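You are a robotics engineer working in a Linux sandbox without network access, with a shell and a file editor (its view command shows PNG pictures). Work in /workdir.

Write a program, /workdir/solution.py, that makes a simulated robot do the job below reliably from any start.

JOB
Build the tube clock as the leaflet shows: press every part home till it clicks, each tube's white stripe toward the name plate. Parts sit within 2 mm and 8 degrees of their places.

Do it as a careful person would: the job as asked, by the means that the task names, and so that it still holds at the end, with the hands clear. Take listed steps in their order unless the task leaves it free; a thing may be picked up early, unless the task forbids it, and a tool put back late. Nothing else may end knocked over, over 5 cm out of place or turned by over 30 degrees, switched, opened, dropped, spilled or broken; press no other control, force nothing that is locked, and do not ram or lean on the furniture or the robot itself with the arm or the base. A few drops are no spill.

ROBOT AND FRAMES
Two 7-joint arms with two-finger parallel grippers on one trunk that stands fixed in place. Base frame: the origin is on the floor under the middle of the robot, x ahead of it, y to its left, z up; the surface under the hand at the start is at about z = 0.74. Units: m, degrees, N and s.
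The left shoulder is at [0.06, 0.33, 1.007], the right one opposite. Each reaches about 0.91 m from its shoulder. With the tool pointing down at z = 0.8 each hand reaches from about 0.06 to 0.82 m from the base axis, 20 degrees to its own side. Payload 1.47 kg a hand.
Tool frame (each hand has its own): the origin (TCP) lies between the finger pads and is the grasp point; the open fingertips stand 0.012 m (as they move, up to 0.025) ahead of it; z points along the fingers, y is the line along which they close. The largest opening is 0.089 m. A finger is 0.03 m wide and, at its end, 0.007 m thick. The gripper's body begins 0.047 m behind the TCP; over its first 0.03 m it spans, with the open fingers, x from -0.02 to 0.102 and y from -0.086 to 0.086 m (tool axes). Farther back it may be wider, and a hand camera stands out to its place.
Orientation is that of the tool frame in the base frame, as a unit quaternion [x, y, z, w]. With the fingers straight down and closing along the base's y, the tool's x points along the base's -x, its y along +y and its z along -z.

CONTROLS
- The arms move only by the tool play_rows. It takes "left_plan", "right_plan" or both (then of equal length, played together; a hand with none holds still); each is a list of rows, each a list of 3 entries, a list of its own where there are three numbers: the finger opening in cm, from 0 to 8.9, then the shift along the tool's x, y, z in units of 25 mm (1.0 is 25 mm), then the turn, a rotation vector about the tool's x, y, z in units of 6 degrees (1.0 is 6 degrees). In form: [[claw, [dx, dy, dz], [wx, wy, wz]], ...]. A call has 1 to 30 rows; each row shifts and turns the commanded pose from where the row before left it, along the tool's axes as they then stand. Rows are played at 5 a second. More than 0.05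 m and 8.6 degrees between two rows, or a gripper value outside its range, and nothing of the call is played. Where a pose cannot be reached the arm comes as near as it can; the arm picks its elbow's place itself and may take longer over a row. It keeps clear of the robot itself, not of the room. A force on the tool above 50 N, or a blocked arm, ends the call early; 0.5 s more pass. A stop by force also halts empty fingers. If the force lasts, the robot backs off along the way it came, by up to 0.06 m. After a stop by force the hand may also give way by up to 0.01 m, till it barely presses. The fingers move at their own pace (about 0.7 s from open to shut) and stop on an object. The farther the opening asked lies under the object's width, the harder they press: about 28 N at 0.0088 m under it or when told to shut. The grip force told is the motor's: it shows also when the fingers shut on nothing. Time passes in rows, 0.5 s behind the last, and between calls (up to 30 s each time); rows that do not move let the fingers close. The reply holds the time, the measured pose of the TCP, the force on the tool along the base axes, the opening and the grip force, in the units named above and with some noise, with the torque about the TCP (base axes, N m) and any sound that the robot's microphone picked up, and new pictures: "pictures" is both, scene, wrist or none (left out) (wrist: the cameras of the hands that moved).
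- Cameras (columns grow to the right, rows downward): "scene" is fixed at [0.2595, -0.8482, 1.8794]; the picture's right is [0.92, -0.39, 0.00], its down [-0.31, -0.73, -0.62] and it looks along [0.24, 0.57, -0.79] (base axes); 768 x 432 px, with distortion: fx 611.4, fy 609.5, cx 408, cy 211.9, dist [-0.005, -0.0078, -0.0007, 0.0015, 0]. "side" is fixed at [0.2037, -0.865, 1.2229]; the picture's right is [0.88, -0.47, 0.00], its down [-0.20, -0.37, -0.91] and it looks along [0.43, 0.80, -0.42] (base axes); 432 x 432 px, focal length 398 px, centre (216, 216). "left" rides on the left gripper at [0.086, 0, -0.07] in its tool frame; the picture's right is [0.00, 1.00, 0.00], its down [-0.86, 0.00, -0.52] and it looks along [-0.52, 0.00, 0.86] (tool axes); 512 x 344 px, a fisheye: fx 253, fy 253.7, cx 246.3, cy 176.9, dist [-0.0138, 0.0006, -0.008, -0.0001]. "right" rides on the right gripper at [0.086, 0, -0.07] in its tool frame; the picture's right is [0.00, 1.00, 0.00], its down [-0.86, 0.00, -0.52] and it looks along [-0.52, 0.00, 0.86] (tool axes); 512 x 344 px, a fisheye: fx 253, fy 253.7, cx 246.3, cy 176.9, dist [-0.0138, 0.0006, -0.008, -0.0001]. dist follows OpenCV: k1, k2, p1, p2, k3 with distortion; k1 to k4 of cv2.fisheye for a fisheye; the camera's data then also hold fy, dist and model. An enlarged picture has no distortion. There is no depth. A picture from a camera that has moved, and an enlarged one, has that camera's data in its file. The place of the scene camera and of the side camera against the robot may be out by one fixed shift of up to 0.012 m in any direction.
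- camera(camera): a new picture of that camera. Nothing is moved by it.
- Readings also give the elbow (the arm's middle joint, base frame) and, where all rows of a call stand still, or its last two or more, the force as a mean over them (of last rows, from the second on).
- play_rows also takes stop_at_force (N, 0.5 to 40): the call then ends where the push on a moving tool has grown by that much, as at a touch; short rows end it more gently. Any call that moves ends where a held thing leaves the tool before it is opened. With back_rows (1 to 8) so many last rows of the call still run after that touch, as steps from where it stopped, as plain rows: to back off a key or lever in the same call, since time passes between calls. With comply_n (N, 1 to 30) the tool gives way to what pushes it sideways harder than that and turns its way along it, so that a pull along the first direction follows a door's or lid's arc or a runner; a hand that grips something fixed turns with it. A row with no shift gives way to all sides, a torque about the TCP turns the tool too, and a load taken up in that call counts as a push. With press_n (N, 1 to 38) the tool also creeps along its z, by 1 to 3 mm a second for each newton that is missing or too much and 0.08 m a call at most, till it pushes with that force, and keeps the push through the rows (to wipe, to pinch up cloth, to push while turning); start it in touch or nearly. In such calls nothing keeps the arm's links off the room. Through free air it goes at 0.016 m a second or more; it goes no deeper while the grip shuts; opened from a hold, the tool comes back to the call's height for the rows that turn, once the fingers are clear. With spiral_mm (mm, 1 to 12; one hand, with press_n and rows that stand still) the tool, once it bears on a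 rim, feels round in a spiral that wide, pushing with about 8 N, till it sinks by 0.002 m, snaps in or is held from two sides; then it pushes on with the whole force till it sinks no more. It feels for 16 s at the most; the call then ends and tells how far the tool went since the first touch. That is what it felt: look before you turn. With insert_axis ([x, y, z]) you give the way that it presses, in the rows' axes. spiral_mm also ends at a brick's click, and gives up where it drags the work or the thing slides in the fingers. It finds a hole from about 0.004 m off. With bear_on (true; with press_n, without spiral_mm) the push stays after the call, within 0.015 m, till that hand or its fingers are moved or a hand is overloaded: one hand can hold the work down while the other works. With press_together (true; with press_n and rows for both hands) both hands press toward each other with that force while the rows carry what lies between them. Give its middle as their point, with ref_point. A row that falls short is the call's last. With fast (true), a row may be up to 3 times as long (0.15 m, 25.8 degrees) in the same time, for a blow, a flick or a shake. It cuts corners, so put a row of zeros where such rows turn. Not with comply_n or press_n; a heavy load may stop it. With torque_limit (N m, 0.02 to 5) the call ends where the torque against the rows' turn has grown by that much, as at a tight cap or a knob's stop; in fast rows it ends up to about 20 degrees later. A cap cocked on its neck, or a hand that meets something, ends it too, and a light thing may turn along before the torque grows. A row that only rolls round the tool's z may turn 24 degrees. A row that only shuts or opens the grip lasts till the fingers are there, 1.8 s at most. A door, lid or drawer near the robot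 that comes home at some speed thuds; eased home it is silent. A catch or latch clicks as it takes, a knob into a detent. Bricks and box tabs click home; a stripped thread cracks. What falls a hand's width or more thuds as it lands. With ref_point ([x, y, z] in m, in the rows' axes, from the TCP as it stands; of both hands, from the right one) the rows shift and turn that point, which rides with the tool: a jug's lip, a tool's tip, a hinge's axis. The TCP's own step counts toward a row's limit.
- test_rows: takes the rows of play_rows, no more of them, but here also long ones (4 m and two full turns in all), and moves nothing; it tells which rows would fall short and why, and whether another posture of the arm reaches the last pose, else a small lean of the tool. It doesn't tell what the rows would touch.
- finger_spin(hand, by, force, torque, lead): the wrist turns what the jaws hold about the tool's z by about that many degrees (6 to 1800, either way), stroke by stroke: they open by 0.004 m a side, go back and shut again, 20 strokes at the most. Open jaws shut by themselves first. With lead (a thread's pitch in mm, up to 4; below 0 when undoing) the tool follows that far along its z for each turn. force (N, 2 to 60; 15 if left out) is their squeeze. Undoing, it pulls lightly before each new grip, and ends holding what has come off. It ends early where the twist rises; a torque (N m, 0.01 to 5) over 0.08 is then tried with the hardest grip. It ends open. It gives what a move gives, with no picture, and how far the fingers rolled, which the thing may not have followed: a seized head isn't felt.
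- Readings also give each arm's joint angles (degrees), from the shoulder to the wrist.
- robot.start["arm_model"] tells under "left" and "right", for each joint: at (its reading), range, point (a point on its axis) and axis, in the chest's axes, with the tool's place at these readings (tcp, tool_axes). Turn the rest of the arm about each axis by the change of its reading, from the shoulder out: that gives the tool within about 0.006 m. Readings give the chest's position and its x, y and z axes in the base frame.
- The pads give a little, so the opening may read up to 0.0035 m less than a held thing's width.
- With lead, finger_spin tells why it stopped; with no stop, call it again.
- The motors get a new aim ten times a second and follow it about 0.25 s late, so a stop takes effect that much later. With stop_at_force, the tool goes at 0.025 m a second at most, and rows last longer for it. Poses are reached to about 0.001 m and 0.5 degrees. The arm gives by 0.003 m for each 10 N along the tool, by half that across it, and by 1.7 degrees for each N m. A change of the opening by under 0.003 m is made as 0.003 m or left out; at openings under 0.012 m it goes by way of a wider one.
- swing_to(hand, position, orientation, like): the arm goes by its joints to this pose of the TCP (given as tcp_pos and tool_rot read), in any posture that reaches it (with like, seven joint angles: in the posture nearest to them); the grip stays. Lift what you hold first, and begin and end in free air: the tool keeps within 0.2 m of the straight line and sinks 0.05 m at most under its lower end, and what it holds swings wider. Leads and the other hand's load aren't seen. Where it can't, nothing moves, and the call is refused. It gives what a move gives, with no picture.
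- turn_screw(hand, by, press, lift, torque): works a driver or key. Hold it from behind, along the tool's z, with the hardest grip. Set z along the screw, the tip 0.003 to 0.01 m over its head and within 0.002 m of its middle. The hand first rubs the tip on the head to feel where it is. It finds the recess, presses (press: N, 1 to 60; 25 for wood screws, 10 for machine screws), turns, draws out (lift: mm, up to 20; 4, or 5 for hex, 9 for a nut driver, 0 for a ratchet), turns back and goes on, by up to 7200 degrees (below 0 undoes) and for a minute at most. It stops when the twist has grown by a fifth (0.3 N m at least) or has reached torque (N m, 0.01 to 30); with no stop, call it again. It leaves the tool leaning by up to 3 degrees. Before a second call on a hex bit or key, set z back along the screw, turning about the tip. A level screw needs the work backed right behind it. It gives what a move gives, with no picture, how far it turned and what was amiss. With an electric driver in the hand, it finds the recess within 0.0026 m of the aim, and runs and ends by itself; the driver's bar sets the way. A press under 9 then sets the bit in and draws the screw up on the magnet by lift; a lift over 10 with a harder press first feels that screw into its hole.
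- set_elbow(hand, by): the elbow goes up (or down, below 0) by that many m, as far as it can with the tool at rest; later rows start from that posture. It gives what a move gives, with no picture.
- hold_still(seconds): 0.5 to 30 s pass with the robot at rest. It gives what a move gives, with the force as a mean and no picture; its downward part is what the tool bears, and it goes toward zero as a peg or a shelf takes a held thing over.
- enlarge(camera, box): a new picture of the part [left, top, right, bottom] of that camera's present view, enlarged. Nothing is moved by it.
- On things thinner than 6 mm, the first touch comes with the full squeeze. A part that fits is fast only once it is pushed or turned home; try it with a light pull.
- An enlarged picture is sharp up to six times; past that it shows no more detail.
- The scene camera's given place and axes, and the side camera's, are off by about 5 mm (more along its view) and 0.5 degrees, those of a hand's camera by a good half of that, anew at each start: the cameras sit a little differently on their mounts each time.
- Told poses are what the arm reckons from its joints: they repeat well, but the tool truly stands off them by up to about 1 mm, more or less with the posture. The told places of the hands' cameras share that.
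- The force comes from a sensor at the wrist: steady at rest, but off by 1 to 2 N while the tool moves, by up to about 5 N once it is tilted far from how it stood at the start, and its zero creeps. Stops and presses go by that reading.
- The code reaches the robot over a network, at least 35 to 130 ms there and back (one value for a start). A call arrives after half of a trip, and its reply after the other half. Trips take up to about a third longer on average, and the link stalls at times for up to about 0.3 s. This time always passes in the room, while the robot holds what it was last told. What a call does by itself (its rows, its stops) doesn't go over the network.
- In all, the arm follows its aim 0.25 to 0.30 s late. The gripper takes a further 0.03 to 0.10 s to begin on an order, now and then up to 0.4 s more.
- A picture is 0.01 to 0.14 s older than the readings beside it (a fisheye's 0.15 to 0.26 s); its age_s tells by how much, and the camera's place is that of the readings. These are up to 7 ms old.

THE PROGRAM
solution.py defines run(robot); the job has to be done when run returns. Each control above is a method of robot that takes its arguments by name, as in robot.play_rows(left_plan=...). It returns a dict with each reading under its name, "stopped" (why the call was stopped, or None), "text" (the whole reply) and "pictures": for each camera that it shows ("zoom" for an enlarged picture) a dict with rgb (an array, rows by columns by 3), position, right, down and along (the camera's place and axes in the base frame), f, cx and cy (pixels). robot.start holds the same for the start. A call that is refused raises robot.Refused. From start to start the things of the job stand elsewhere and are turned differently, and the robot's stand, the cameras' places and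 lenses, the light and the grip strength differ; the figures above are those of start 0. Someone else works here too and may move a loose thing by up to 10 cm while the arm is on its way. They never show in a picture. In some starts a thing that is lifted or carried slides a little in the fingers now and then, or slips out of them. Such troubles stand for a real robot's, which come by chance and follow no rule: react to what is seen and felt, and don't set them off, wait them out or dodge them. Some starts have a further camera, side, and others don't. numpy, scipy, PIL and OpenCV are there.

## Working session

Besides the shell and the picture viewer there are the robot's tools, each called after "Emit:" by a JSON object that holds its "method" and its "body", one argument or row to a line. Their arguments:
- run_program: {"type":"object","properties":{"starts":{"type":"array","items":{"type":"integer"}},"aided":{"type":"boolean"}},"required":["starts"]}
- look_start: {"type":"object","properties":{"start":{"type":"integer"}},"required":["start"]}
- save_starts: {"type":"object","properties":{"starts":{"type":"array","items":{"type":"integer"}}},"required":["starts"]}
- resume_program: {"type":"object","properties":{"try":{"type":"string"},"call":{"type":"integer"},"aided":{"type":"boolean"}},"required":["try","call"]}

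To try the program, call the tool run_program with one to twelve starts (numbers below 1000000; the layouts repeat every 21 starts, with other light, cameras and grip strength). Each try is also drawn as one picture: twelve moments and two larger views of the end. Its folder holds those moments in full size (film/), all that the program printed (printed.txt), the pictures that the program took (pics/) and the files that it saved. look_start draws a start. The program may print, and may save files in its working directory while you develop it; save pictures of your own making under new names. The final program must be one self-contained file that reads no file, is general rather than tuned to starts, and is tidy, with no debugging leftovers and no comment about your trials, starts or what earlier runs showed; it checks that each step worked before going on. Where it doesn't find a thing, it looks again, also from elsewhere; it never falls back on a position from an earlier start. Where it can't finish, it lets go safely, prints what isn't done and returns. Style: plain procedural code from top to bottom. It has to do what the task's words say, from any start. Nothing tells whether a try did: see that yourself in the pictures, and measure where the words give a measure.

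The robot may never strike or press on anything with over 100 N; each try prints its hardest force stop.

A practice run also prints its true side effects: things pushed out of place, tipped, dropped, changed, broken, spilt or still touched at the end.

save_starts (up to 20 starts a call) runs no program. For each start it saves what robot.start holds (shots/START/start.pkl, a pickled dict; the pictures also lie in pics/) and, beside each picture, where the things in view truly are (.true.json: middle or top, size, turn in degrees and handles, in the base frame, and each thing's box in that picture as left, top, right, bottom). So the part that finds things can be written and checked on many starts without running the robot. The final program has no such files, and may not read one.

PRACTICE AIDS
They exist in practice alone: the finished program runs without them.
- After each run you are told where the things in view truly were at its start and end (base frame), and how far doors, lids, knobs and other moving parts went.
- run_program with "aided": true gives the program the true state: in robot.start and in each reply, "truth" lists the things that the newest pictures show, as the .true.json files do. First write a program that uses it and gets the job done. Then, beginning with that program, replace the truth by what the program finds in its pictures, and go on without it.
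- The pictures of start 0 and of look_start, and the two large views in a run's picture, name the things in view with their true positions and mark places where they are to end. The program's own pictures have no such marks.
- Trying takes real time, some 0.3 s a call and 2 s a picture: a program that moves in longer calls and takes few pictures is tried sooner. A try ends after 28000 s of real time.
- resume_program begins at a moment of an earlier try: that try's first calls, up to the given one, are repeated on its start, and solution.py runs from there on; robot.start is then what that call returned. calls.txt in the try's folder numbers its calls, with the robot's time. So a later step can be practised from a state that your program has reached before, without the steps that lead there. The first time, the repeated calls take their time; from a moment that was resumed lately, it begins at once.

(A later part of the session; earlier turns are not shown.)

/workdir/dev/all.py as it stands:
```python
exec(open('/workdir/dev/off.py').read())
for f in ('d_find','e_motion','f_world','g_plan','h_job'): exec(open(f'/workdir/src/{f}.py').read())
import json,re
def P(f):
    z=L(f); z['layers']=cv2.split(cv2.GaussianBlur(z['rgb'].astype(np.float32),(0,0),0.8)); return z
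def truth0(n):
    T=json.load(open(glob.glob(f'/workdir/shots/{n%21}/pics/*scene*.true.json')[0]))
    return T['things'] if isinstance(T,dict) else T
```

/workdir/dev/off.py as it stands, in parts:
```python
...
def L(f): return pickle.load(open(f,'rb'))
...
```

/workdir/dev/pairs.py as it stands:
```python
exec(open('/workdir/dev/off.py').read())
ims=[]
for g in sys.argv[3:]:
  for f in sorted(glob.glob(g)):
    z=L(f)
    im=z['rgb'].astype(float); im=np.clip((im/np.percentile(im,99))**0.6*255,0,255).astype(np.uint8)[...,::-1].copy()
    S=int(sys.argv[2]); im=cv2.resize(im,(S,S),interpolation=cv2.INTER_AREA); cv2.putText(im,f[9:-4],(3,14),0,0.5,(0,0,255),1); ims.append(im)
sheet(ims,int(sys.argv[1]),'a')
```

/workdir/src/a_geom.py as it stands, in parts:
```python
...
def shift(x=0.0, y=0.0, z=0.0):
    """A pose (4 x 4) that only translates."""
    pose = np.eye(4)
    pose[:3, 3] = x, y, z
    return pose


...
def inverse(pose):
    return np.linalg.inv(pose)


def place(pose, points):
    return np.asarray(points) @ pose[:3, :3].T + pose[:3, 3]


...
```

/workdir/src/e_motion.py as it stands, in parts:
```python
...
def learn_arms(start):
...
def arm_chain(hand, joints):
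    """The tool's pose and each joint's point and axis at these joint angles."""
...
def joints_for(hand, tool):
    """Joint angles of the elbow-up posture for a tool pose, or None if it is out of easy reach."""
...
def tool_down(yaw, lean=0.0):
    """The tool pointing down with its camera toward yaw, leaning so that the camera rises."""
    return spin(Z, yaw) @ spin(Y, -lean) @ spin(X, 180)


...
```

Emit:
{"method": "run_program", "body": {
  "starts": [3,9,12,13],
  "aided": true
}}

```text
start 3: the program ran to its end; ended at 2143 s after 1259 calls; force stops 0; side effects: none; picture: runs/024_start3/film.png
truly, at the start (base frame, m): clock plinth middle [0.464, 0.061, 0.76], turned -125.0 degrees; logic module middle [0.623, 0.422, 0.748], turned 106.0 degrees; timer module middle [0.474, 0.383, 0.748], turned 118.0 degrees; power module middle [0.443, 0.269, 0.75], turned -169.0 degrees; buzzer module middle [0.488, 0.329, 0.749], turned -84.0 degrees; smoked hood middle [0.505, -0.244, 0.753], turned 151.0 degrees; brass knob middle [0.801, 0.314, 0.748], turned -5.0 degrees; brass knob middle [0.663, -0.11, 0.748], turned 58.0 degrees; dot lamp middle [0.722, -0.016, 0.762], turned 143.0 degrees; dot lamp middle [0.6, -0.338, 0.762], turned -160.0 degrees; glow tube middle [0.673, 0.145, 0.771], turned -161.0 degrees; glow tube middle [0.735, 0.295, 0.771], turned -27.0 degrees; glow tube middle [0.59, 0.287, 0.771], turned -48.0 degrees; glow tube middle [0.65, 0.03, 0.771], turned 125.0 degrees; glow tube middle [0.656, -0.025, 0.771], turned 108.0 degrees; glow tube middle [0.77, -0.253, 0.771], turned 24.0 degrees
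truly, at the end (base frame, m): clock plinth middle [0.464, 0.061, 0.76], turned -125.0 degrees; logic module middle [0.516, 0.091, 0.772], turned -125.0 degrees; timer module middle [0.491, 0.055, 0.772], turned -125.0 degrees; power module middle [0.608, 0.424, 0.749], turned -5.0 degrees; buzzer module middle [0.448, -0.008, 0.772], turned -124.0 degrees; smoked hood middle [0.485, 0.046, 0.777], turned -125.0 degrees; brass knob middle [0.586, 0.494, 0.748], turned -25.0 degrees; brass knob middle [0.547, 0.135, 0.777], turned -62.0 degrees; dot lamp middle [0.722, -0.016, 0.762], turned 143.0 degrees; dot lamp middle [0.466, 0.112, 0.786], turned -127.0 degrees; glow tube middle [0.499, 0.16, 0.795], turned -125.0 degrees; glow tube middle [0.735, 0.295, 0.771], turned -27.0 degrees; glow tube middle [0.59, 0.287, 0.771], turned -48.0 degrees; glow tube middle [0.502, 0.337, 0.75], turned -91.0 degrees; glow tube middle [0.656, -0.025, 0.771], turned 108.0 degrees; glow tube middle [0.77, -0.253, 0.771], turned 24.0 degrees
Setback: it found no way there; nothing moved
Setback: the fingers did not get the logic
Setback: it found no way there; nothing moved
Setback: it found no way there; nothing moved
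Setback: dropped on purpose
Setback: there is no way to take the power
Setback: it found no way there; nothing moved
Setback: it found no way there; nothing moved
Setback: dropped on purpose
Setback: the knob did not click in
Setback: dropped on purpose
Setback: there is no way to take the lamp
Setback: dropped on purpose
The clock is built.

start 9: the program ran to its end; ended at 2352 s after 1346 calls; force stops 0; side effects: none; picture: runs/024_start9/film.png
truly, at the start (base frame, m): clock plinth middle [0.517, 0.03, 0.76], turned 157.0 degrees; logic module middle [0.64, 0.455, 0.748], turned -3.0 degrees; timer module middle [0.714, 0.514, 0.748], turned -159.0 degrees; power module middle [0.506, 0.176, 0.75], turned 13.0 degrees; buzzer module middle [0.579, 0.472, 0.749], turned 11.0 degrees; smoked hood middle [0.456, -0.188, 0.753], turned 1.0 degrees; brass knob middle [0.695, 0.134, 0.748], turned -56.0 degrees; brass knob middle [0.794, -0.243, 0.748], turned -126.0 degrees; dot lamp middle [0.674, 0.238, 0.762], turned 21.0 degrees; dot lamp middle [0.727, -0.001, 0.762], turned -179.0 degrees; glow tube middle [0.55, 0.559, 0.771], turned -175.0 degrees; glow tube middle [0.626, 0.34, 0.771], turned 102.0 degrees; glow tube middle [0.609, 0.213, 0.771], turned 48.0 degrees; glow tube middle [0.77, -0.036, 0.771], turned 164.0 degrees; glow tube middle [0.569, -0.113, 0.771], turned 127.0 degrees; glow tube middle [0.654, -0.242, 0.771], turned 10.0 degrees
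truly, at the end (base frame, m): clock plinth middle [0.517, 0.03, 0.76], turned 157.0 degrees; logic module middle [0.676, -0.355, 0.748], turned 47.0 degrees; timer module middle [0.56, 0.353, 0.748], turned 125.0 degrees; power module middle [0.479, 0.018, 0.773], turned 157.0 degrees; buzzer module middle [0.445, 0.032, 0.772], turned 157.0 degrees; smoked hood middle [0.507, 0.006, 0.777], turned -23.0 degrees; brass knob middle [0.683, 0.447, 0.748], turned -133.0 degrees; brass knob middle [0.606, -0.035, 0.777], turned -155.0 degrees; dot lamp middle [0.567, 0.039, 0.786], turned -172.0 degrees; dot lamp middle [0.519, -0.195, 0.745], turned -101.0 degrees; glow tube middle [0.55, 0.559, 0.771], turned -175.0 degrees; glow tube middle [0.512, 0.261, 0.75], turned -103.0 degrees; glow tube middle [0.62, 0.016, 0.795], turned 156.0 degrees; glow tube middle [0.77, -0.036, 0.771], turned 164.0 degrees; glow tube middle [0.569, -0.113, 0.771], turned 127.0 degrees; glow tube middle [0.654, -0.242, 0.771], turned 10.0 degrees
Setback: dropped on purpose
Setback: there is no way to take the timer
Setback: the fingers did not get the logic
Setback: dropped on purpose
Setback: it found no way there; nothing moved
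Setback: it found no way there; nothing moved
Setback: it found no way there; nothing moved
Setback: it found no way there; nothing moved
Setback: dropped on purpose
Setback: the knob did not click in
Setback: dropped on purpose
Setback: dropped on purpose
The clock is built.

start 12: the program ran to its end; ended at 2060 s after 1178 calls; force stops 0; side effects: none; picture: runs/024_start12/film.png
truly, at the start (base frame, m): clock plinth middle [0.53, -0.056, 0.76], turned -85.0 degrees; logic module middle [0.739, -0.067, 0.748], turned -45.0 degrees; timer module middle [0.585, 0.328, 0.748], turned -174.0 degrees; power module middle [0.418, 0.126, 0.75], turned -154.0 degrees; buzzer module middle [0.558, 0.279, 0.749], turned 160.0 degrees; smoked hood middle [0.506, -0.411, 0.753], turned 170.0 degrees; brass knob middle [0.56, -0.316, 0.748], turned -178.0 degrees; brass knob middle [0.732, 0.116, 0.748], turned 116.0 degrees; dot lamp middle [0.553, 0.423, 0.762], turned 133.0 degrees; dot lamp middle [0.439, -0.306, 0.762], turned 44.0 degrees; glow tube middle [0.863, 0.34, 0.771], turned -134.0 degrees; glow tube middle [0.509, 0.163, 0.771], turned 77.0 degrees; glow tube middle [0.827, 0.199, 0.771], turned 118.0 degrees; glow tube middle [0.749, -0.393, 0.771], turned -29.0 degrees; glow tube middle [0.674, 0.042, 0.771], turned 75.0 degrees; glow tube middle [0.659, -0.436, 0.771], turned 123.0 degrees
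truly, at the end (base frame, m): clock plinth middle [0.528, -0.057, 0.76], turned -85.0 degrees; logic module middle [0.549, -0.001, 0.772], turned -85.0 degrees; timer module middle [0.655, 0.431, 0.748], turned -61.0 degrees; power module middle [0.752, -0.43, 0.749], turned 161.0 degrees; buzzer module middle [0.56, -0.121, 0.772], turned -85.0 degrees; smoked hood middle [0.554, -0.055, 0.777], turned 95.0 degrees; brass knob middle [0.563, -0.163, 0.777], turned 147.0 degrees; brass knob middle [0.545, 0.053, 0.777], turned -171.0 degrees; dot lamp middle [0.497, -0.017, 0.786], turned 18.0 degrees; dot lamp middle [0.439, -0.306, 0.762], turned 44.0 degrees; glow tube middle [0.863, 0.34, 0.771], turned -134.0 degrees; glow tube middle [0.509, 0.163, 0.771], turned 77.0 degrees; glow tube middle [0.827, 0.199, 0.771], turned 118.0 degrees; glow tube middle [0.749, -0.393, 0.771], turned -29.0 degrees; glow tube middle [0.492, 0.041, 0.795], turned -85.0 degrees; glow tube middle [0.564, -0.42, 0.75], turned -103.0 degrees
Setback: dropped on purpose
Setback: there is no way to take the timer
Setback: it found no way there; nothing moved
Setback: it found no way there; nothing moved
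Setback: the fingers did not get the buzzer
Setback: dropped on purpose
Setback: no power is where it was seen
Setback: it found no way there; nothing moved
Setback: it found no way there; nothing moved
Setback: it found no way there; nothing moved
Setback: dropped on purpose
Setback: there is no way to take the lamp
Setback: dropped on purpose
The clock is built.

start 13: the program ran to its end; ended at 2034 s after 1229 calls; force stops 0; side effects: none; picture: runs/024_start13/film.png
truly, at the start (base frame, m): clock plinth middle [0.448, 0.057, 0.76], turned -61.0 degrees; logic module middle [0.477, 0.373, 0.748], turned 68.0 degrees; timer module middle [0.511, 0.524, 0.748], turned 7.0 degrees; power module middle [0.746, 0.419, 0.75], turned -27.0 degrees; buzzer module middle [0.732, 0.142, 0.749], turned -10.0 degrees; smoked hood middle [0.583, -0.205, 0.753], turned -79.0 degrees; brass knob middle [0.751, -0.259, 0.748], turned -160.0 degrees; brass knob middle [0.455, 0.238, 0.748], turned 168.0 degrees; dot lamp middle [0.747, 0.184, 0.762], turned -128.0 degrees; dot lamp middle [0.462, -0.266, 0.762], turned 106.0 degrees; glow tube middle [0.633, 0.193, 0.771], turned -82.0 degrees; glow tube middle [0.638, 0.498, 0.771], turned -72.0 degrees; glow tube middle [0.684, 0.162, 0.771], turned 36.0 degrees; glow tube middle [0.76, -0.051, 0.771], turned -34.0 degrees; glow tube middle [0.592, 0.186, 0.771], turned -4.0 degrees; glow tube middle [0.516, -0.118, 0.771], turned 59.0 degrees
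truly, at the end (base frame, m): clock plinth middle [0.447, 0.057, 0.76], turned -61.0 degrees; logic module middle [0.443, 0.117, 0.772], turned -61.0 degrees; timer module middle [0.521, 0.411, 0.748], turned 50.0 degrees; power module middle [0.484, 0.043, 0.773], turned -61.0 degrees; buzzer module middle [0.502, 0.012, 0.773], turned -61.0 degrees; smoked hood middle [0.616, 0.089, 0.824], turned -91.0 degrees; brass knob middle [0.522, -0.025, 0.777], turned -160.0 degrees; brass knob middle [0.417, 0.164, 0.777], turned -161.0 degrees; dot lamp middle [0.402, 0.082, 0.786], turned 44.0 degrees; dot lamp middle [0.462, -0.266, 0.762], turned 106.0 degrees; glow tube middle [0.374, 0.132, 0.795], turned -61.0 degrees; glow tube middle [0.638, 0.498, 0.771], turned -72.0 degrees; glow tube middle [0.528, 0.505, 0.75], turned -75.0 degrees; glow tube middle [0.76, -0.051, 0.771], turned -34.0 degrees; glow tube middle [0.592, 0.186, 0.771], turned -4.0 degrees; glow tube middle [0.516, -0.118, 0.771], turned 59.0 degrees
Setback: dropped on purpose
Setback: there is no way to take the timer
Setback: the fingers did not get the logic
Setback: it found no way there; nothing moved
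Setback: it found no way there; nothing moved
Setback: dropped on purpose
Setback: dropped on purpose
Setback: the hood did not come within reach
Setback: dropped on purpose
Setback: dropped on purpose
Setback: the knob slipped
Setback: dropped on purpose
Setback: it found no way there; nothing moved
Setback: dropped on purpose
The clock is built.
```

```bash
cd /workdir; cat > dev/dl.sh <<'E'
#!/bin/bash
# drop log: from each DROP to the next PUSH
for d in /workdir/runs/$1; do echo "## ${d##*/}"; awk '/DROP/{on=1} on&&/DROP|ident|PLAN|TRUE|!!!|SKIP|SWUNG|PUSH/{print} /PUSH.*snap|SKIP/{on=0}' $d/log.txt | grep -v "on purpose" | sed 's/grasp \[.*\]//; s/([-0-9.]*,[-0-9.]*)//g; s/\.[0-9][0-9]\([] ]\) *\([-0-9y]\)/&/g; s/  */ /g; s/Setback//' | cut -c8-${2:-130}; done
E
chmod +x dev/dl.sh; dev/dl.sh '024_*'; grep -c SWUNG runs/024*/log.txt
```

```text
## 024_start12
DROP timer table [0.65 0.42] (0.655,0.431 z0 t180 y-61)
ident 0.85 #26 [654.47 431.03 755.6 ] yaw -57 tilt 180
ident 1.01 #27 [656. 430.47 755.6 ] yaw -61 tilt 180
!!!!! ('there is no way to take the timer')
ident 1.01 #36 [655.53 430. 755.6 ] yaw -56 tilt 180
ident 1.00 #37 [654.97 431.53 755.6 ] yaw -60 tilt 180
!!!!! ('there is no way to take the timer')
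SKIP ('timer', np.float64(-0.01))
DROP power table [ 0.62 -0.52] (0.752,-0.430 z-1 t177 y161)
ident 0.11 #105 [ 749.46 -433.5 758.5 ] yaw 147 tilt 180
ident -0.12 #106 [729.25 112.17 740. ] yaw -110 tilt 0
ident -0.12 #107 [ 554.84 -318.59 740. ] yaw -140 tilt 0
ident -0.63 #108 [ 672.39 -221.22 758.99] yaw 177 tilt 105
ident -0.47 #109 [ 655.76 -369.86 759.3 ] yaw -175 tilt 105
ident -0.93 #110 [665.73 442.2 759.32] yaw 82 tilt 105
!!!!! ('no power is where it was seen')
ident 0.42 #119 [ 751.93 -430. 758.5 ] yaw -22 tilt 180
ident 0.68 #120 [ 753.21 -428.84 758.5 ] yaw 160 tilt 180
!!!!! ('there is no way to take the power')
SKIP ('power', np.float64(0.03))
DROP lamp low [0.56 0.3 ] (0.545,0.300 z-2 t91 y-92)
ident 1.13 #190 [566.87 298.26 745.45] yaw 172 tilt 90
ident 1.18 #191 [566.77 298.64 744.08] yaw -93 tilt 90
PLAN lamp left slant 0 w11 as it lies [0.41 0.17] tilt 90 1.5s
TRUE after set_down (0.422,0.149 z-2 t91 y29)
ident 1.31 #195 [412.35 167.09 745.45] yaw -60 tilt 90
ident 1.17 #196 [412.26 167.25 746. ] yaw 27 tilt 92
!!!!! ('there is no way to take the lamp')
ident 1.32 #205 [411.72 166.81 745.45] yaw -63 tilt 90
ident 1.23 #206 [411.81 166.85 745.45] yaw 116 tilt 90
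PLAN lamp left slant 50 w11 seat 0.2s
PUSH lamp l 8:0.1snap 2:0.1
DROP tube low [ 0.58 -0.42] (0.564,-0.420 z-6 t92 y-103)
ident 1.20 #223 [673.77 42.62 740. ] yaw 3 tilt 0
ident 0.91 #224 [674.34 41.59 740. ] yaw 11 tilt 0
PLAN tube left slant 0 w18 seat 0.2s
PUSH tube l 8:1.3 20:0.2snap 2:0.2
## 024_start13
DROP timer table [0.56 0.3 ] (0.521,0.411 z0 t180 y50)
ident 1.04 #26 [520.47 412.07 755.6 ] yaw 50 tilt 180
ident 0.96 #27 [520.4 412. 755.6] yaw 50 tilt 180
!!!!! ('there is no way to take the timer')
ident 1.08 #36 [521.03 411.5 755.6 ] yaw 48 tilt 180
ident 1.05 #37 [521.03 411.5 755.6 ] yaw 49 tilt 180
!!!!! ('there is no way to take the timer')
SKIP ('timer', np.float64(-0.01))
DROP power table [0.56 0.3 ] (0.610,0.293 z0 t0 y8)
ident 1.21 #102 [610.07 293.07 740. ] yaw 8 tilt 0
ident 1.24 #103 [609.97 293.09 740. ] yaw 8 tilt 0
PLAN power left slant 0 w17 seat 0.1s
PUSH power l 8:5.5 16:5.2 w16:-0.3snap 2:-0.0
DROP hood table [ 0.64 -0.48] (0.650,-0.482 z244 t76 y75)
ident 1.18 #119 [ 699.86 -608.1 760. ] yaw 89 tilt 90
ident 1.24 #120 [ 699.72 -609.91 760. ] yaw 89 tilt 90
PLAN hood right slant 40 w26 quarter turn [0.6 0.1] tilt 90 4.2s
SWUNG hood
TRUE after set_down (0.616,0.089 z0 t90 y-78)
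ident 0.27 #124 [621.72 79.08 824.3 ] yaw 69 tilt 90
!!!!! ('the hood did not come within reach')
ident 0.30 #133 [622. 80.13 824.3 ] yaw 69 tilt 90
ident -0.60 #134 [408.44 89.65 847.9 ] yaw 64 tilt 90
ident -0.57 #135 [443.09 -88.94 847.9 ] yaw 106 tilt 90
ident -0.45 #136 [626.9 179.3 824.3] yaw 100 tilt 90
ident -0.32 #137 [596.76 115.26 824.3 ] yaw -161 tilt 90
ident -0.59 #138 [622.34 515.7 824.3 ] yaw 113 tilt 90
!!!!! ('no hood is where it was seen')
SKIP ('hood', np.float64(0.0))
DROP knob table [ 0.65 -0.41] (0.733,-0.419 z0 t180 y154) (0.455,0.238 z0 t0 y168)
ident 1.57 #150 [455.5 238.95 740. ] yaw -11 tilt 0
ident 1.51 #151 [454.74 238.89 740. ] yaw -4 tilt 0
PLAN knob left slant 0 w22 seat 0.4s
PUSH knob l 8:0.6 20:-1.7snap 2:-1.7
DROP knob table [ 0.57 -0.31] (0.540,-0.297 z0 t0 y125) (0.417,0.164 z30 t0 y-160)
ident 1.55 #167 [ 540.88 -296.27 740. ] yaw -3 tilt 0
ident 1.52 #168 [ 540.88 -295.77 740. ] yaw -11 tilt 0
PLAN knob right slant 0 w22 seat 0.4s
!!!!! ('the knob slipped')
ident 1.54 #179 [ 552.98 -284.79 740. ] yaw 3 tilt 0
ident 1.50 #180 [ 553.15 -284.34 740. ] yaw 2 tilt 0
PLAN knob right slant 5 w22 seat 0.4s
PUSH knob r 8:0.6 20:-1.7snap 2:-1.7
DROP lamp low [0.54 0.51] (0.521,0.502 z-2 t91 y-71)
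ident 1.17 #196 [541.57 508.87 745.45] yaw 163 tilt 90
ident 1.29 #197 [541.02 508.56 745.45] yaw 14 tilt 90
PLAN lamp left slant 0 w11 as it lies [0.56 0.51] tilt 90 1.3s
TRUE after set_down (0.542,0.508 z-2 t91 y-71)
ident 1.10 #201 [562.78 514.66 745.45] yaw 180 tilt 90
ident 1.24 #202 [562.19 514.33 745.45] yaw 18 tilt 90
PLAN lamp left slant 40 w11 seat 0.2s
SWUNG lamp
!!!!! Refused('it found no way there; nothing moved')
TRUE after set_down (0.542,0.508 z-2 t91 y-72)
ident 1.16 #214 [562.68 514.61 745.45] yaw 161 tilt 90
ident 1.24 #215 [562.14 514.32 745.45] yaw 16 tilt 90
PLAN lamp left slant 40 w11 seat 0.3s
PUSH lamp l 8:3.6 w9:1.9 20:0.7snap 2:0.8
DROP tube low [0.54 0.51] (0.528,0.505 z-6 t92 y-75)
ident 1.27 #231 [632.66 192.9 740. ] yaw 8 tilt 0
ident 1.08 #232 [632.58 193.1 740. ] yaw 1 tilt 0
ident 1.10 #233 [632.37 193.2 740. ] yaw 11 tilt 0
ident 1.17 #234 [632.59 192.95 740. ] yaw 11 tilt 0
PLAN tube left slant 0 w18 seat 0.3s
PUSH tube l 8:2.5 20:0.2snap 2:0.2
## 024_start3
DROP power table [0.56 0.38] (0.608,0.424 z-1 t177 y-5)
ident 1.28 #91 [607.5 423.5 758.5] yaw -4 tilt 180
ident 1.11 #92 [607.5 423.5 758.5] yaw -4 tilt 180
!!!!! ('there is no way to take the power')
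ident 1.29 #101 [608. 423.5 758.5] yaw -4 tilt 180
ident 1.20 #102 [608. 423.5 758.5] yaw -4 tilt 180
!!!!! ('there is no way to take the power')
SKIP ('power', np.float64(0.03))
DROP knob table [0.51 0.46] (0.584,0.495 z0 t180 y-26) (0.547,0.135 z30 t0 y-62)
ident 1.28 #150 [583.89 495.38 740. ] yaw -5 tilt 0
ident 1.33 #151 [583.19 495.94 740. ] yaw 5 tilt 0
PLAN knob left slant 0 w22 seat 0.4s
PUSH knob l 8:10.2 w9:10.2 w9:10.3 2:10.3
PUSH knob l 8:10.2 w9:10.2 w9:10.1 2:10.3
PUSH knob l 8:10.3 w9:10.3 w9:10.3 2:10.4
!!!!! ('the knob did not click in')
TRUE after set_down (0.586,0.496 z0 t180 y-26) (0.547,0.135 z30 t0 y-62)
ident 1.37 #169 [586.39 495.81 740. ] yaw 4 tilt 0
ident 1.27 #170 [586.14 496.16 740. ] yaw 4 tilt 0
PLAN knob left slant 5 w22 seat 0.6s
PUSH knob l 8:10.7 w9:10.7 w9:10.7 2:10.8
PUSH knob l 8:10.7 w9:10.7 w9:10.7 2:10.7
PUSH knob l 8:10.6 w9:10.5 w9:10.5 2:10.6
!!!!! ('the knob did not click in')
SKIP ('knob', np.float64(0.108))
DROP lamp low [ 0.61 -0.41] (0.591,-0.409 z-2 t91 y85)
ident 1.08 #191 [ 611.68 -411.47 745.45] yaw -5 tilt 90
ident 1.14 #192 [ 611.05 -411.1 744.62] yaw -93 tilt 92
!!!!! ('there is no way to take the lamp')
ident 1.01 #201 [ 611.67 -411.27 745.45] yaw -5 tilt 90
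ident 1.12 #202 [ 612.1 -410.45 744.4 ] yaw 96 tilt 88
PLAN lamp right slant 8 w11 as it lies [ 0.44 -0.16] tilt 88 1.7s
TRUE after set_down (0.414,-0.155 z-2 t91 y87)
ident 1.24 #206 [ 435.5 -156.4 745.45] yaw -6 tilt 90
ident 1.22 #207 [ 435. -156.34 744.84] yaw -101 tilt 89
PLAN lamp right slant 4 w11 as it lies [ 0.44 -0.16] tilt 89 2.4s
TRUE after set_down (0.414,-0.155 z-2 t91 y87)
ident 1.13 #211 [ 435.67 -156.56 745.45] yaw -9 tilt 90
ident 1.22 #212 [ 435.07 -156.6 745.45] yaw -7 tilt 90
PLAN lamp left slant 55 w11 seat 0.3s
PUSH lamp l 8:1.5 20:0.8snap 2:0.5
DROP tube low [0.52 0.34] (0.502,0.337 z-6 t92 y-91)
ident 1.22 #229 [672.86 144.61 740. ] yaw 4 tilt 0
ident 1.01 #230 [672.87 144.31 740. ] yaw -1 tilt 0
ident 1.00 #231 [672.97 144.35 740. ] yaw 3 tilt 0
ident 1.21 #232 [672.75 144.64 740. ] yaw 0 tilt 0
ident 1.04 #233 [672.97 144.77 740. ] yaw -3 tilt 0
PLAN tube left slant 0 w18 seat 0.3s
PUSH tube l 8:1.2 20:0.0snap 2:0.1
## 024_start9
DROP timer table [0.54 0.29] (0.560,0.353 z0 t180 y125)
ident 1.02 #26 [559.03 352.47 755.6 ] yaw 125 tilt 180
ident 1.12 #27 [558.47 353.03 755.6 ] yaw 126 tilt 180
!!!!! ('there is no way to take the timer')
ident 0.96 #36 [559.03 352.47 755.6 ] yaw 130 tilt 180
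ident 1.11 #37 [558.47 353.03 755.6 ] yaw 128 tilt 180
!!!!! ('there is no way to take the timer')
SKIP ('timer', np.float64(-0.01))
DROP logic table [ 0.65 -0.4 ] (0.702,-0.366 z0 t180 y10)
ident 1.35 #65 [ 703.03 -366.5 755.6 ] yaw 8 tilt 180
ident 1.14 #66 [ 701.5 -366.5 755.6] yaw 9 tilt 180
PLAN logic right slant 40 w23 quarter turn [ 0.65 -0.36] tilt 90 5.9s
TRUE after set_down (0.674,-0.386 z0 t180 y132)
ident 1.14 #70 [ 673.57 -385.6 755.6 ] yaw -51 tilt 180
ident 1.16 #71 [ 673.57 -385.6 755.6 ] yaw 132 tilt 180
PLAN logic right slant 50 w23 quarter turn [ 0.65 -0.37] tilt 90 6.9s
TRUE after set_down (0.677,-0.399 z0 t180 y-47)
ident 1.17 #75 [ 677.6 -399.6 755.6] yaw -45 tilt 180
ident 1.17 #76 [ 677.6 -399.6 755.6] yaw -48 tilt 180
PLAN logic right slant 40 w23 quarter turn [ 0.65 -0.41] tilt 90 7.1s
TRUE after set_down (0.676,-0.383 z0 t180 y-137)
ident 1.30 #80 [ 675.6 -382.9 755.6] yaw -138 tilt 180
ident 1.11 #81 [ 675.6 -382.9 755.6] yaw -136 tilt 180
PLAN logic right slant 40 w23 quarter turn [ 0.65 -0.39] tilt 90 6.6s
TRUE after set_down (0.678,-0.360 z0 t180 y44)
ident 1.12 #85 [ 679.2 -360.4 755.6] yaw 41 tilt 180
ident 1.05 #86 [ 678.24 -360.62 754.32] yaw 45 tilt 177
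PLAN logic right slant 57 w23 quarter turn [ 0.65 -0.35] tilt 92 5.9s
TRUE after set_down (0.675,-0.376 z0 t180 y134)
ident 1.21 #90 [ 674.53 -376.53 755.6 ] yaw 135 tilt 180
ident 1.19 #91 [ 674.53 -376.53 755.6 ] yaw 136 tilt 180
PLAN logic right slant 40 w23 quarter turn [ 0.65 -0.38] tilt 90 5.8s
TRUE after set_down (0.676,-0.355 z0 t180 y47)
ident 1.10 #95 [ 675.1 -356.4 755.6] yaw -135 tilt 180
ident 1.10 #96 [ 675.1 -354.8 755.6] yaw 48 tilt 180
!!!!! ('the logic did not come within reach')
SKIP ('logic', np.float64(-0.054))
DROP knob table [0.61 0.44] (0.686,0.450 z0 t180 y-140) (0.606,-0.035 z30 t0 y-155)
ident 1.39 #180 [685.44 449.69 740. ] yaw 0 tilt 0
ident 1.33 #181 [685.17 449.82 740. ] yaw 0 tilt 0
PLAN knob left slant 0 w22 seat 0.4s
PUSH knob l 8:10.6 w9:10.6 w9:10.6 2:10.7
PUSH knob l 8:10.5 w9:10.5 w9:10.5 2:10.6
PUSH knob l 8:10.6 w9:10.6 w9:10.6 2:10.6
!!!!! ('the knob did not click in')
TRUE after set_down (0.684,0.447 z0 t180 y-141) (0.606,-0.035 z30 t0 y-155)
ident 1.45 #199 [683.59 446.56 740. ] yaw 4 tilt 0
ident 1.38 #200 [683.4 446.7 740. ] yaw 6 tilt 0
PLAN knob left slant 5 w22 seat 0.6s
PUSH knob l 8:10.3 w9:10.3 w9:10.3 2:10.5
PUSH knob l 8:10.3 w9:10.2 w9:10.3 2:10.3
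PUSH knob l 8:10.3 w9:10.3 w9:10.4 2:10.4
!!!!! ('the knob did not click in')
SKIP ('knob', np.float64(0.108))
DROP lamp low [ 0.54 -0.2 ] (0.519,-0.195 z-2 t91 y-101)
ident 1.31 #221 [672.96 237.51 740. ] yaw -2 tilt 0
ident 1.36 #222 [673.73 237.41 740. ] yaw -10 tilt 0
PLAN lamp left slant 5 w11 seat 1.3s
PUSH lamp l 8:0.9 20:-0.2snap 2:-0.2
DROP tube low [0.53 0.26] (0.512,0.261 z-6 t92 y-103)
ident 1.22 #239 [608.81 213.79 740. ] yaw 3 tilt 0
ident 1.03 #240 [608.79 213.71 740. ] yaw 1 tilt 0
PLAN tube left slant 0 w18 seat 0.3s
PUSH tube l 8:1.3 20:0.2snap 2:0.2
runs/024_start12/log.txt:0
runs/024_start13/log.txt:2
runs/024_start3/log.txt:0
runs/024_start9/log.txt:0
```

```bash
cd /workdir; python3 dev/pairs.py 5 330 'runs/024_start3/15[01]_*' 'runs/024_start9/180_*' 'runs/024_start13/150_*' 'runs/024_start12/026_*' 'runs/024_start12/105_*' 'runs/024_start12/119_*' 'runs/024_start12/120_*' 'runs/024_start3/091_*' 'runs/024_start9/065_*' 'runs/024_start13/119_*' 'runs/024_start13/124_*' 'runs/024_start13/133_*' 'runs/024_start13/196_*' 'runs/024_start13/197_*'
```

```text
(no output)
```

View /workdir/v/a.png

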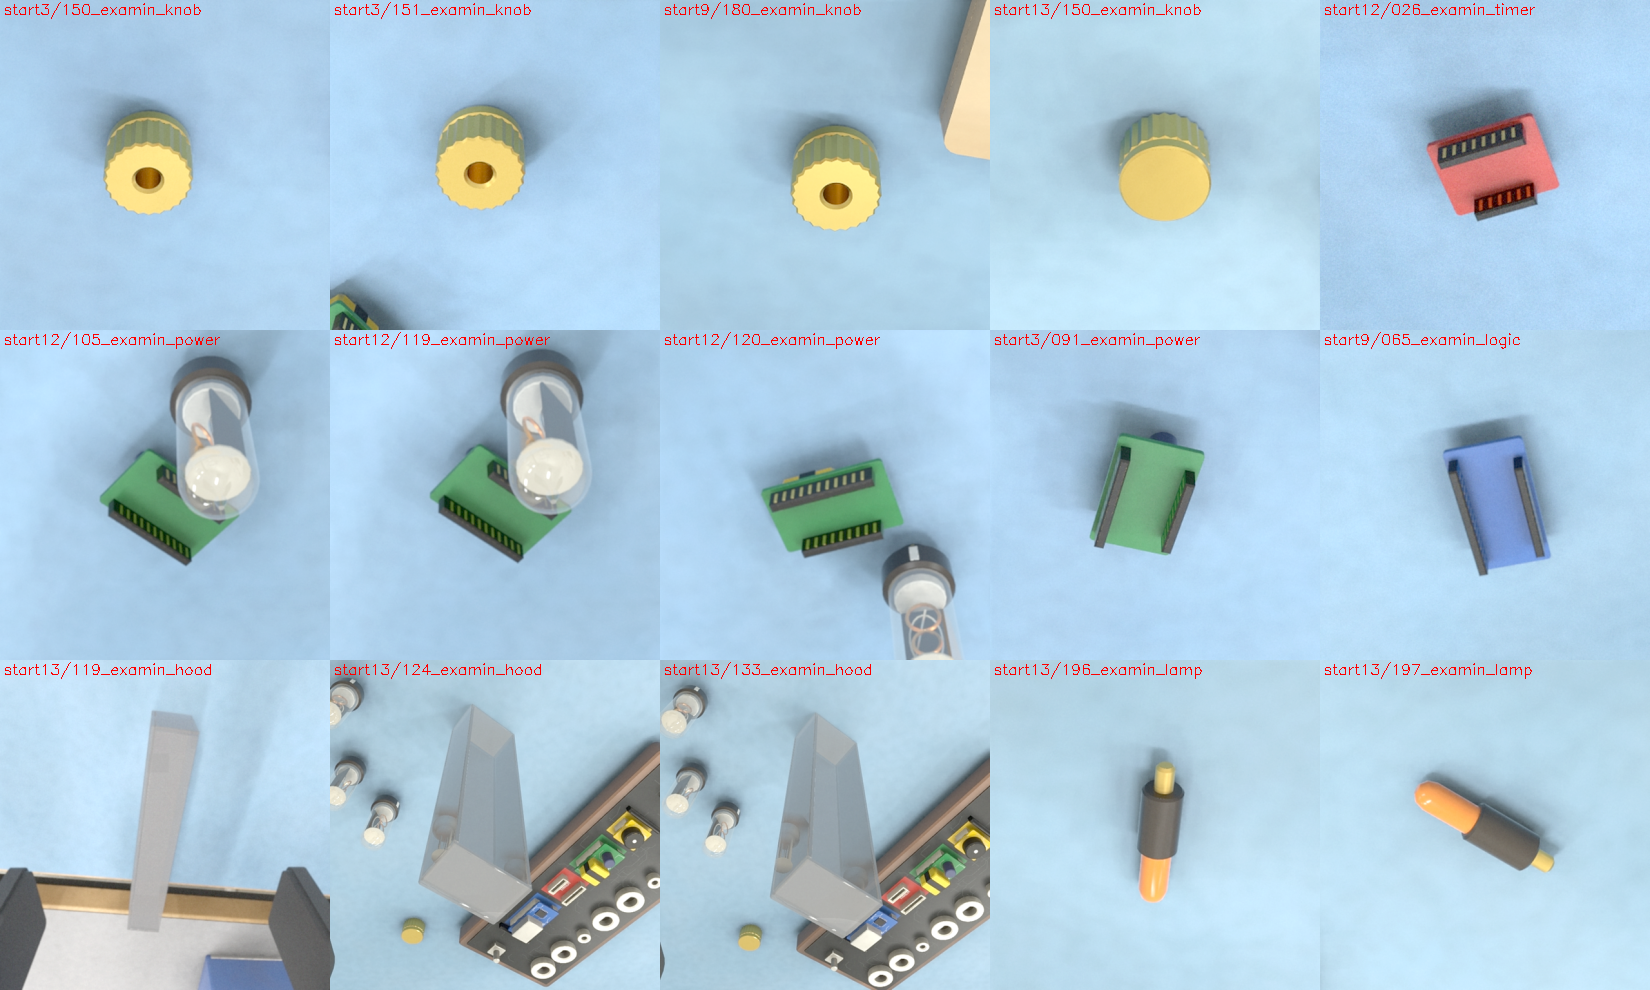

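```bash
cd /workdir; cat > dev/k2.py <<'E'
exec(open('/workdir/dev/all.py').read())
learn_arms(L('shots/0/start.pkl'))
for pos,yaw,lean in (((0.6,0.33,0.77),0,0),((0.8,0.33,0.76),0,55),((0.75,0.33,0.81),0,90),((0.55,0.1,0.81),-90,90),((0.4,0.33,0.81),180,90),((0.5,0.2,0.81),-135,90)):
    tool=shift(*pos)@tool_down(yaw,lean); j=joints_for('left',tool)
    if j is None: print(pos,yaw,lean,None); continue
    _,pts,ax=arm_chain('left',j); print(pos,yaw,lean,j.round()); 
    for k in (3,4,5,6): print('   j%d'%(k+1),(pts[k]*1000).round(),'in tool',(place(inverse(tool),pts[k])*1000).round(),ax[k].round(2))
E
python3 dev/k2.py; grep -h "PLAN" runs/02[03]*/log.txt | awk '{print $6}' | sort -n | uniq -c
```

```text
(0.6, 0.33, 0.77) 0 0 [ -0.  29.  -0. 112.  -0.  39.  -0.]
   j4 [ 250.  330. 1236.] in tool [-350.   -0. -466.] [-0.  1. -0.]
   j5 [ 524.  330. 1017.] in tool [ -76.   -0. -247.] [-0.62 -0.    0.78]
   j6 [ 524.  330. 1017.] in tool [ -76.   -0. -247.] [-0.  1.  0.]
   j7 [600. 330. 920.] in tool [  -0.   -0. -150.] [-0.  0.  1.]
(0.8, 0.33, 0.76) 0 55 [ -0.  58.   0.  96.  -0. -30.  -0.]
   j4 [ 337.  330. 1115.] in tool [  26.   -0. -583.] [-0.  1. -0.]
   j5 [554. 330. 839.] in tool [ -76.   -0. -247.] [-0.43  0.    0.9 ]
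   j6 [554. 330. 839.] in tool [ -76.   -0. -247.] [-0.  1. -0.]
   j7 [677. 330. 846.] in tool [   0.   -0. -150.] [-0.82 -0.    0.57]
(0.75, 0.33, 0.81) 0 90 None
(0.55, 0.1, 0.81) -90 90 [ -11.   49.   10.  109.   83.   85. -156.]
   j4 [ 311.  369. 1162.] in tool [ 352.  239. -269.] [-0.07  0.99 -0.13]
   j5 [519. 347. 880.] in tool [  70.   31. -247.] [-0.4   0.09  0.91]
   j6 [519. 347. 880.] in tool [  70.   31. -247.] [-0.92  0.   -0.4 ]
   j7 [550. 250. 810.] in tool [   0.   -0. -150.] [-0.  1.  0.]
(0.4, 0.33, 0.81) 180 90 None
(0.5, 0.2, 0.81) -135 90 [ -11.   70.    7.   66.   43.  121. -146.]
   j4 [ 348.  380. 1061.] in tool [251. 235. -20.] [-0.15  0.98 -0.11]
   j5 [644. 405. 873.] in tool [  63.   43. -247.] [-0.71 -0.03  0.71]
   j6 [644. 405. 873.] in tool [  63.   43. -247.] [-0.58  0.58 -0.56]
   j7 [606. 306. 810.] in tool [   0.   -0. -150.] [0.71 0.71 0.  ]
    246 0
     32 5
     12 10
      1 11
      8 15
     14 20
      3 25
      3 30
      3 35
      1 40
      1 50
      3 55
```

```bash
cd /workdir; wc -l src/*; cat dev/build.sh; cat src/a_geom.py src/b_model.py
```

```text
   67 src/a_geom.py
   70 src/b_model.py
  169 src/c_vision.py
  195 src/d_find.py
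  209 src/e_motion.py
  127 src/f_world.py
  192 src/g_plan.py
  319 src/h_job.py
 1348 total
#!/bin/bash
cd /workdir; cat src/[a-h]_*.py > solution.py; for f in "$@"; do cat dev/$f.py >> solution.py; done; python3 -c "import ast;ast.parse(open('/workdir/solution.py').read())" && python3 -m pyflakes solution.py 2>/dev/null | grep -v "redefinition"; wc -l solution.py
from functools import cache
from itertools import islice, product

import cv2
import numpy as np
from scipy.ndimage import map_coordinates
from scipy.spatial import ConvexHull
from scipy.spatial.transform import Rotation

MM = 0.001
TABLE_Z = 0.74
HANDS = ("left", "right")
X, Y, Z = np.eye(3)
RANDOM = np.random.default_rng(0)


# ---------------------------------------------------------------- poses

def shift(x=0.0, y=0.0, z=0.0):
    """A pose (4 x 4) that only translates."""
    pose = np.eye(4)
    pose[:3, 3] = x, y, z
    return pose


def spin(axis, degrees):
    """A pose that only turns; the axis may carry a length of its own."""
    pose = np.eye(4)
    pose[:3, :3] = cv2.Rodrigues(np.radians(degrees) * np.asarray(axis, float))[0]
    return pose


def turned_about(point, yaw):
    """A turn about the upright through a point."""
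    return shift(*point) @ spin(Z, yaw) @ shift(*-point)


def inverse(pose):
    return np.linalg.inv(pose)


def place(pose, points):
    return np.asarray(points) @ pose[:3, :3].T + pose[:3, 3]


def turn_vector(pose):
    """The turn of a pose as a rotation vector in degrees."""
    return np.degrees(Rotation.from_matrix(pose[:3, :3]).as_rotvec())


def heading(vector):
    return np.degrees(np.arctan2(vector[1], vector[0]))


def wrap(degrees):
    return (degrees + 180) % 360 - 180


def tilt_of(pose):
    return np.degrees(np.arccos(np.clip(pose[2, 2], -1, 1)))


def apart(a, b):
    """The level distance between two poses."""
    return np.hypot(*(a[:2, 3] - b[:2, 3]))


# ---------------------------------------------------------------- shapes
# A thing is a list of convex solids (colour, corners, traced), lowest first, given in mm
# from the middle of its foot. The outlines of the traced solids serve for measuring.

def block(colour, x, y, z0, z1, half_x, half_y, traced=False):
    corners = [[x + a * half_x, y + b * half_y, z] for z in {z0, z1} for a in (-1, 1) for b in (-1, 1)]
    return colour, np.array(corners) * MM, traced


def lathe(colour, x, y, profile, traced=False):
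    """A round solid from its (height, radius) pairs."""
    angles = np.arange(32) * np.pi / 16
    corners = [[x + r * np.cos(a), y + r * np.sin(a), z] for z, r in profile for a in angles]
    return colour, np.array(corners) * MM, traced


def board(colour, length):
    return [block("black", 0, -9, 0, 6, length / 2 - 3, 1.3), block("black", 0, 9, 0, 6, length / 2 - 6, 1.3),
            block(colour, 0, 0, 6, 7.6, length / 2, 11.5), block(colour, 0, 0, 7.6, 7.6, length / 2, 11.5, True)]


MODULES = {"timer": (-10, 28, "red"), "logic": (-54, 44, "blue"),
           "buzzer": (66, 20, "yellow"), "power": (30, 36, "green")}
TUBE_XS = (-101, -71, -15, 15, 71, 101)
LAMP_XS = (-43, 43)
KNOB_XS = (-108, 108)

SHAPES = {
    "timer": board("red", 28) + [
        block("silver", 10.5, 2, 7.6, 10.8, 1.2, 3.8), lathe("black", -2, 1.8, [(7.6, 9), (13.6, 9)]),
        lathe("black", -2, 1.8, [(13.6, 8.3), (15.6, 8.3)]), lathe("silver", -2, 1.8, [(15.6, 7.9)], True)],
    "logic": board("blue", 44) + [
        block("black", 13, 1.5, 7.6, 9.6, 5, 4.5), block("silver", -7, 1.6, 7.6, 15.6, 12, 8.5),
        block("silver", -7, 1.6, 15.5, 15.5, 11.6, 8.1, True)],
    "buzzer": board("yellow", 20) + [
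        lathe("black", 0, 2, [(7.6, 8), (16.5, 8), (17.3, 7.2)], True), lathe("silver", 0, 2, [(17.3, 1.4)], True)],
    "power": board("green", 36) + [
        lathe("navy", 10, 2, [(7.6, 4.4), (18.3, 4.4)], True), block("yellow", -6, 1.5, 7.6, 18.1, 8.3, 8.2, True),
        block("black", -6, 1.5, 18.5, 18.5, 2.8, 8.3)],
    "hood": [block("smoke", 0, 0, 0, 26.3, 84.3, 20, True)],
    "knob": [lathe("shade", 0, 0, [(0, 11), (15, 11)]), lathe("brass", 0, 0, [(15, 10.45)], True)],
    "lamp": [lathe("brass", 0, 0, [(0, 2.3), (7, 2.3)]), lathe("black", 0, 0, [(6.8, 5.45), (25.3, 5.45)], True),
             lathe("orange", 0, 0, [(25.3, 4), (38.7, 4), (40.7, 3.46), (42.2, 2), (42.7, 0.5)], True)],
    "tube": [lathe("black", 0, 0, [(0, 6), (7.5, 6)]), lathe("black", 0, 0, [(7.6, 10.9), (16.3, 10.9)], True),
             lathe("glass", 0, 0, [(17, 9.3), (54, 9.3), (59, 5)]), lathe("beige", 0, 0, [(49, 7.6)], True)],
    "plinth": [block("brown", 0, 0, 0, 22, 129.5, 57), block("black", 0, 0, 23.6, 23.6, 124, 51.5)]
    + [block(colour, x, 27, 23.6, 23.6, length / 2 + 1, 14) for x, length, colour in MODULES.values()]
    + [block("white", x, y, 29.8, 29.8, length / 2 - short, 3.06, True)
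       for x, length, _ in MODULES.values() for y, short in ((18, 1.28), (36, 4.28))]
    + [lathe("white", x, -26, [(30.2, 12 if x in TUBE_XS else 6)], True) for x in TUBE_XS + LAMP_XS],
}


def tip_reach(gap):
    """How far the fingertips stand ahead of the TCP at an opening."""
    return np.sqrt(0.055 ** 2 - ((gap - 0.019) / 2) ** 2) - 0.0296


def hand_solids(gap):
    """The gripper in its tool frame: both fingers with their knuckles, then palm, wrist and cameras."""
    half, tip = gap / 2 / MM, tip_reach(gap) / MM
    solids = []
    for side in (-1, 1):
        solids += [block("hand", 0, side * (half + 3.5), tip - 12, tip, 15, 3.5),
                   block("hand", 0, side * (half + 7), tip - 47, tip - 12, 15.5, 7),
                   block("hand", 0, side * (34 + 0.7 * half), -70, tip - 47, 13, 24)]
    return solids + [block("hand", 0, 0, -90, -47, 24, 52), block("hand", 0, 0, -260, -90, 42, 50),
                     block("hand", 88, 0, -100, -60, 18, 15), block("hand", -48, 0, -125, -80, 14, 17)]
```

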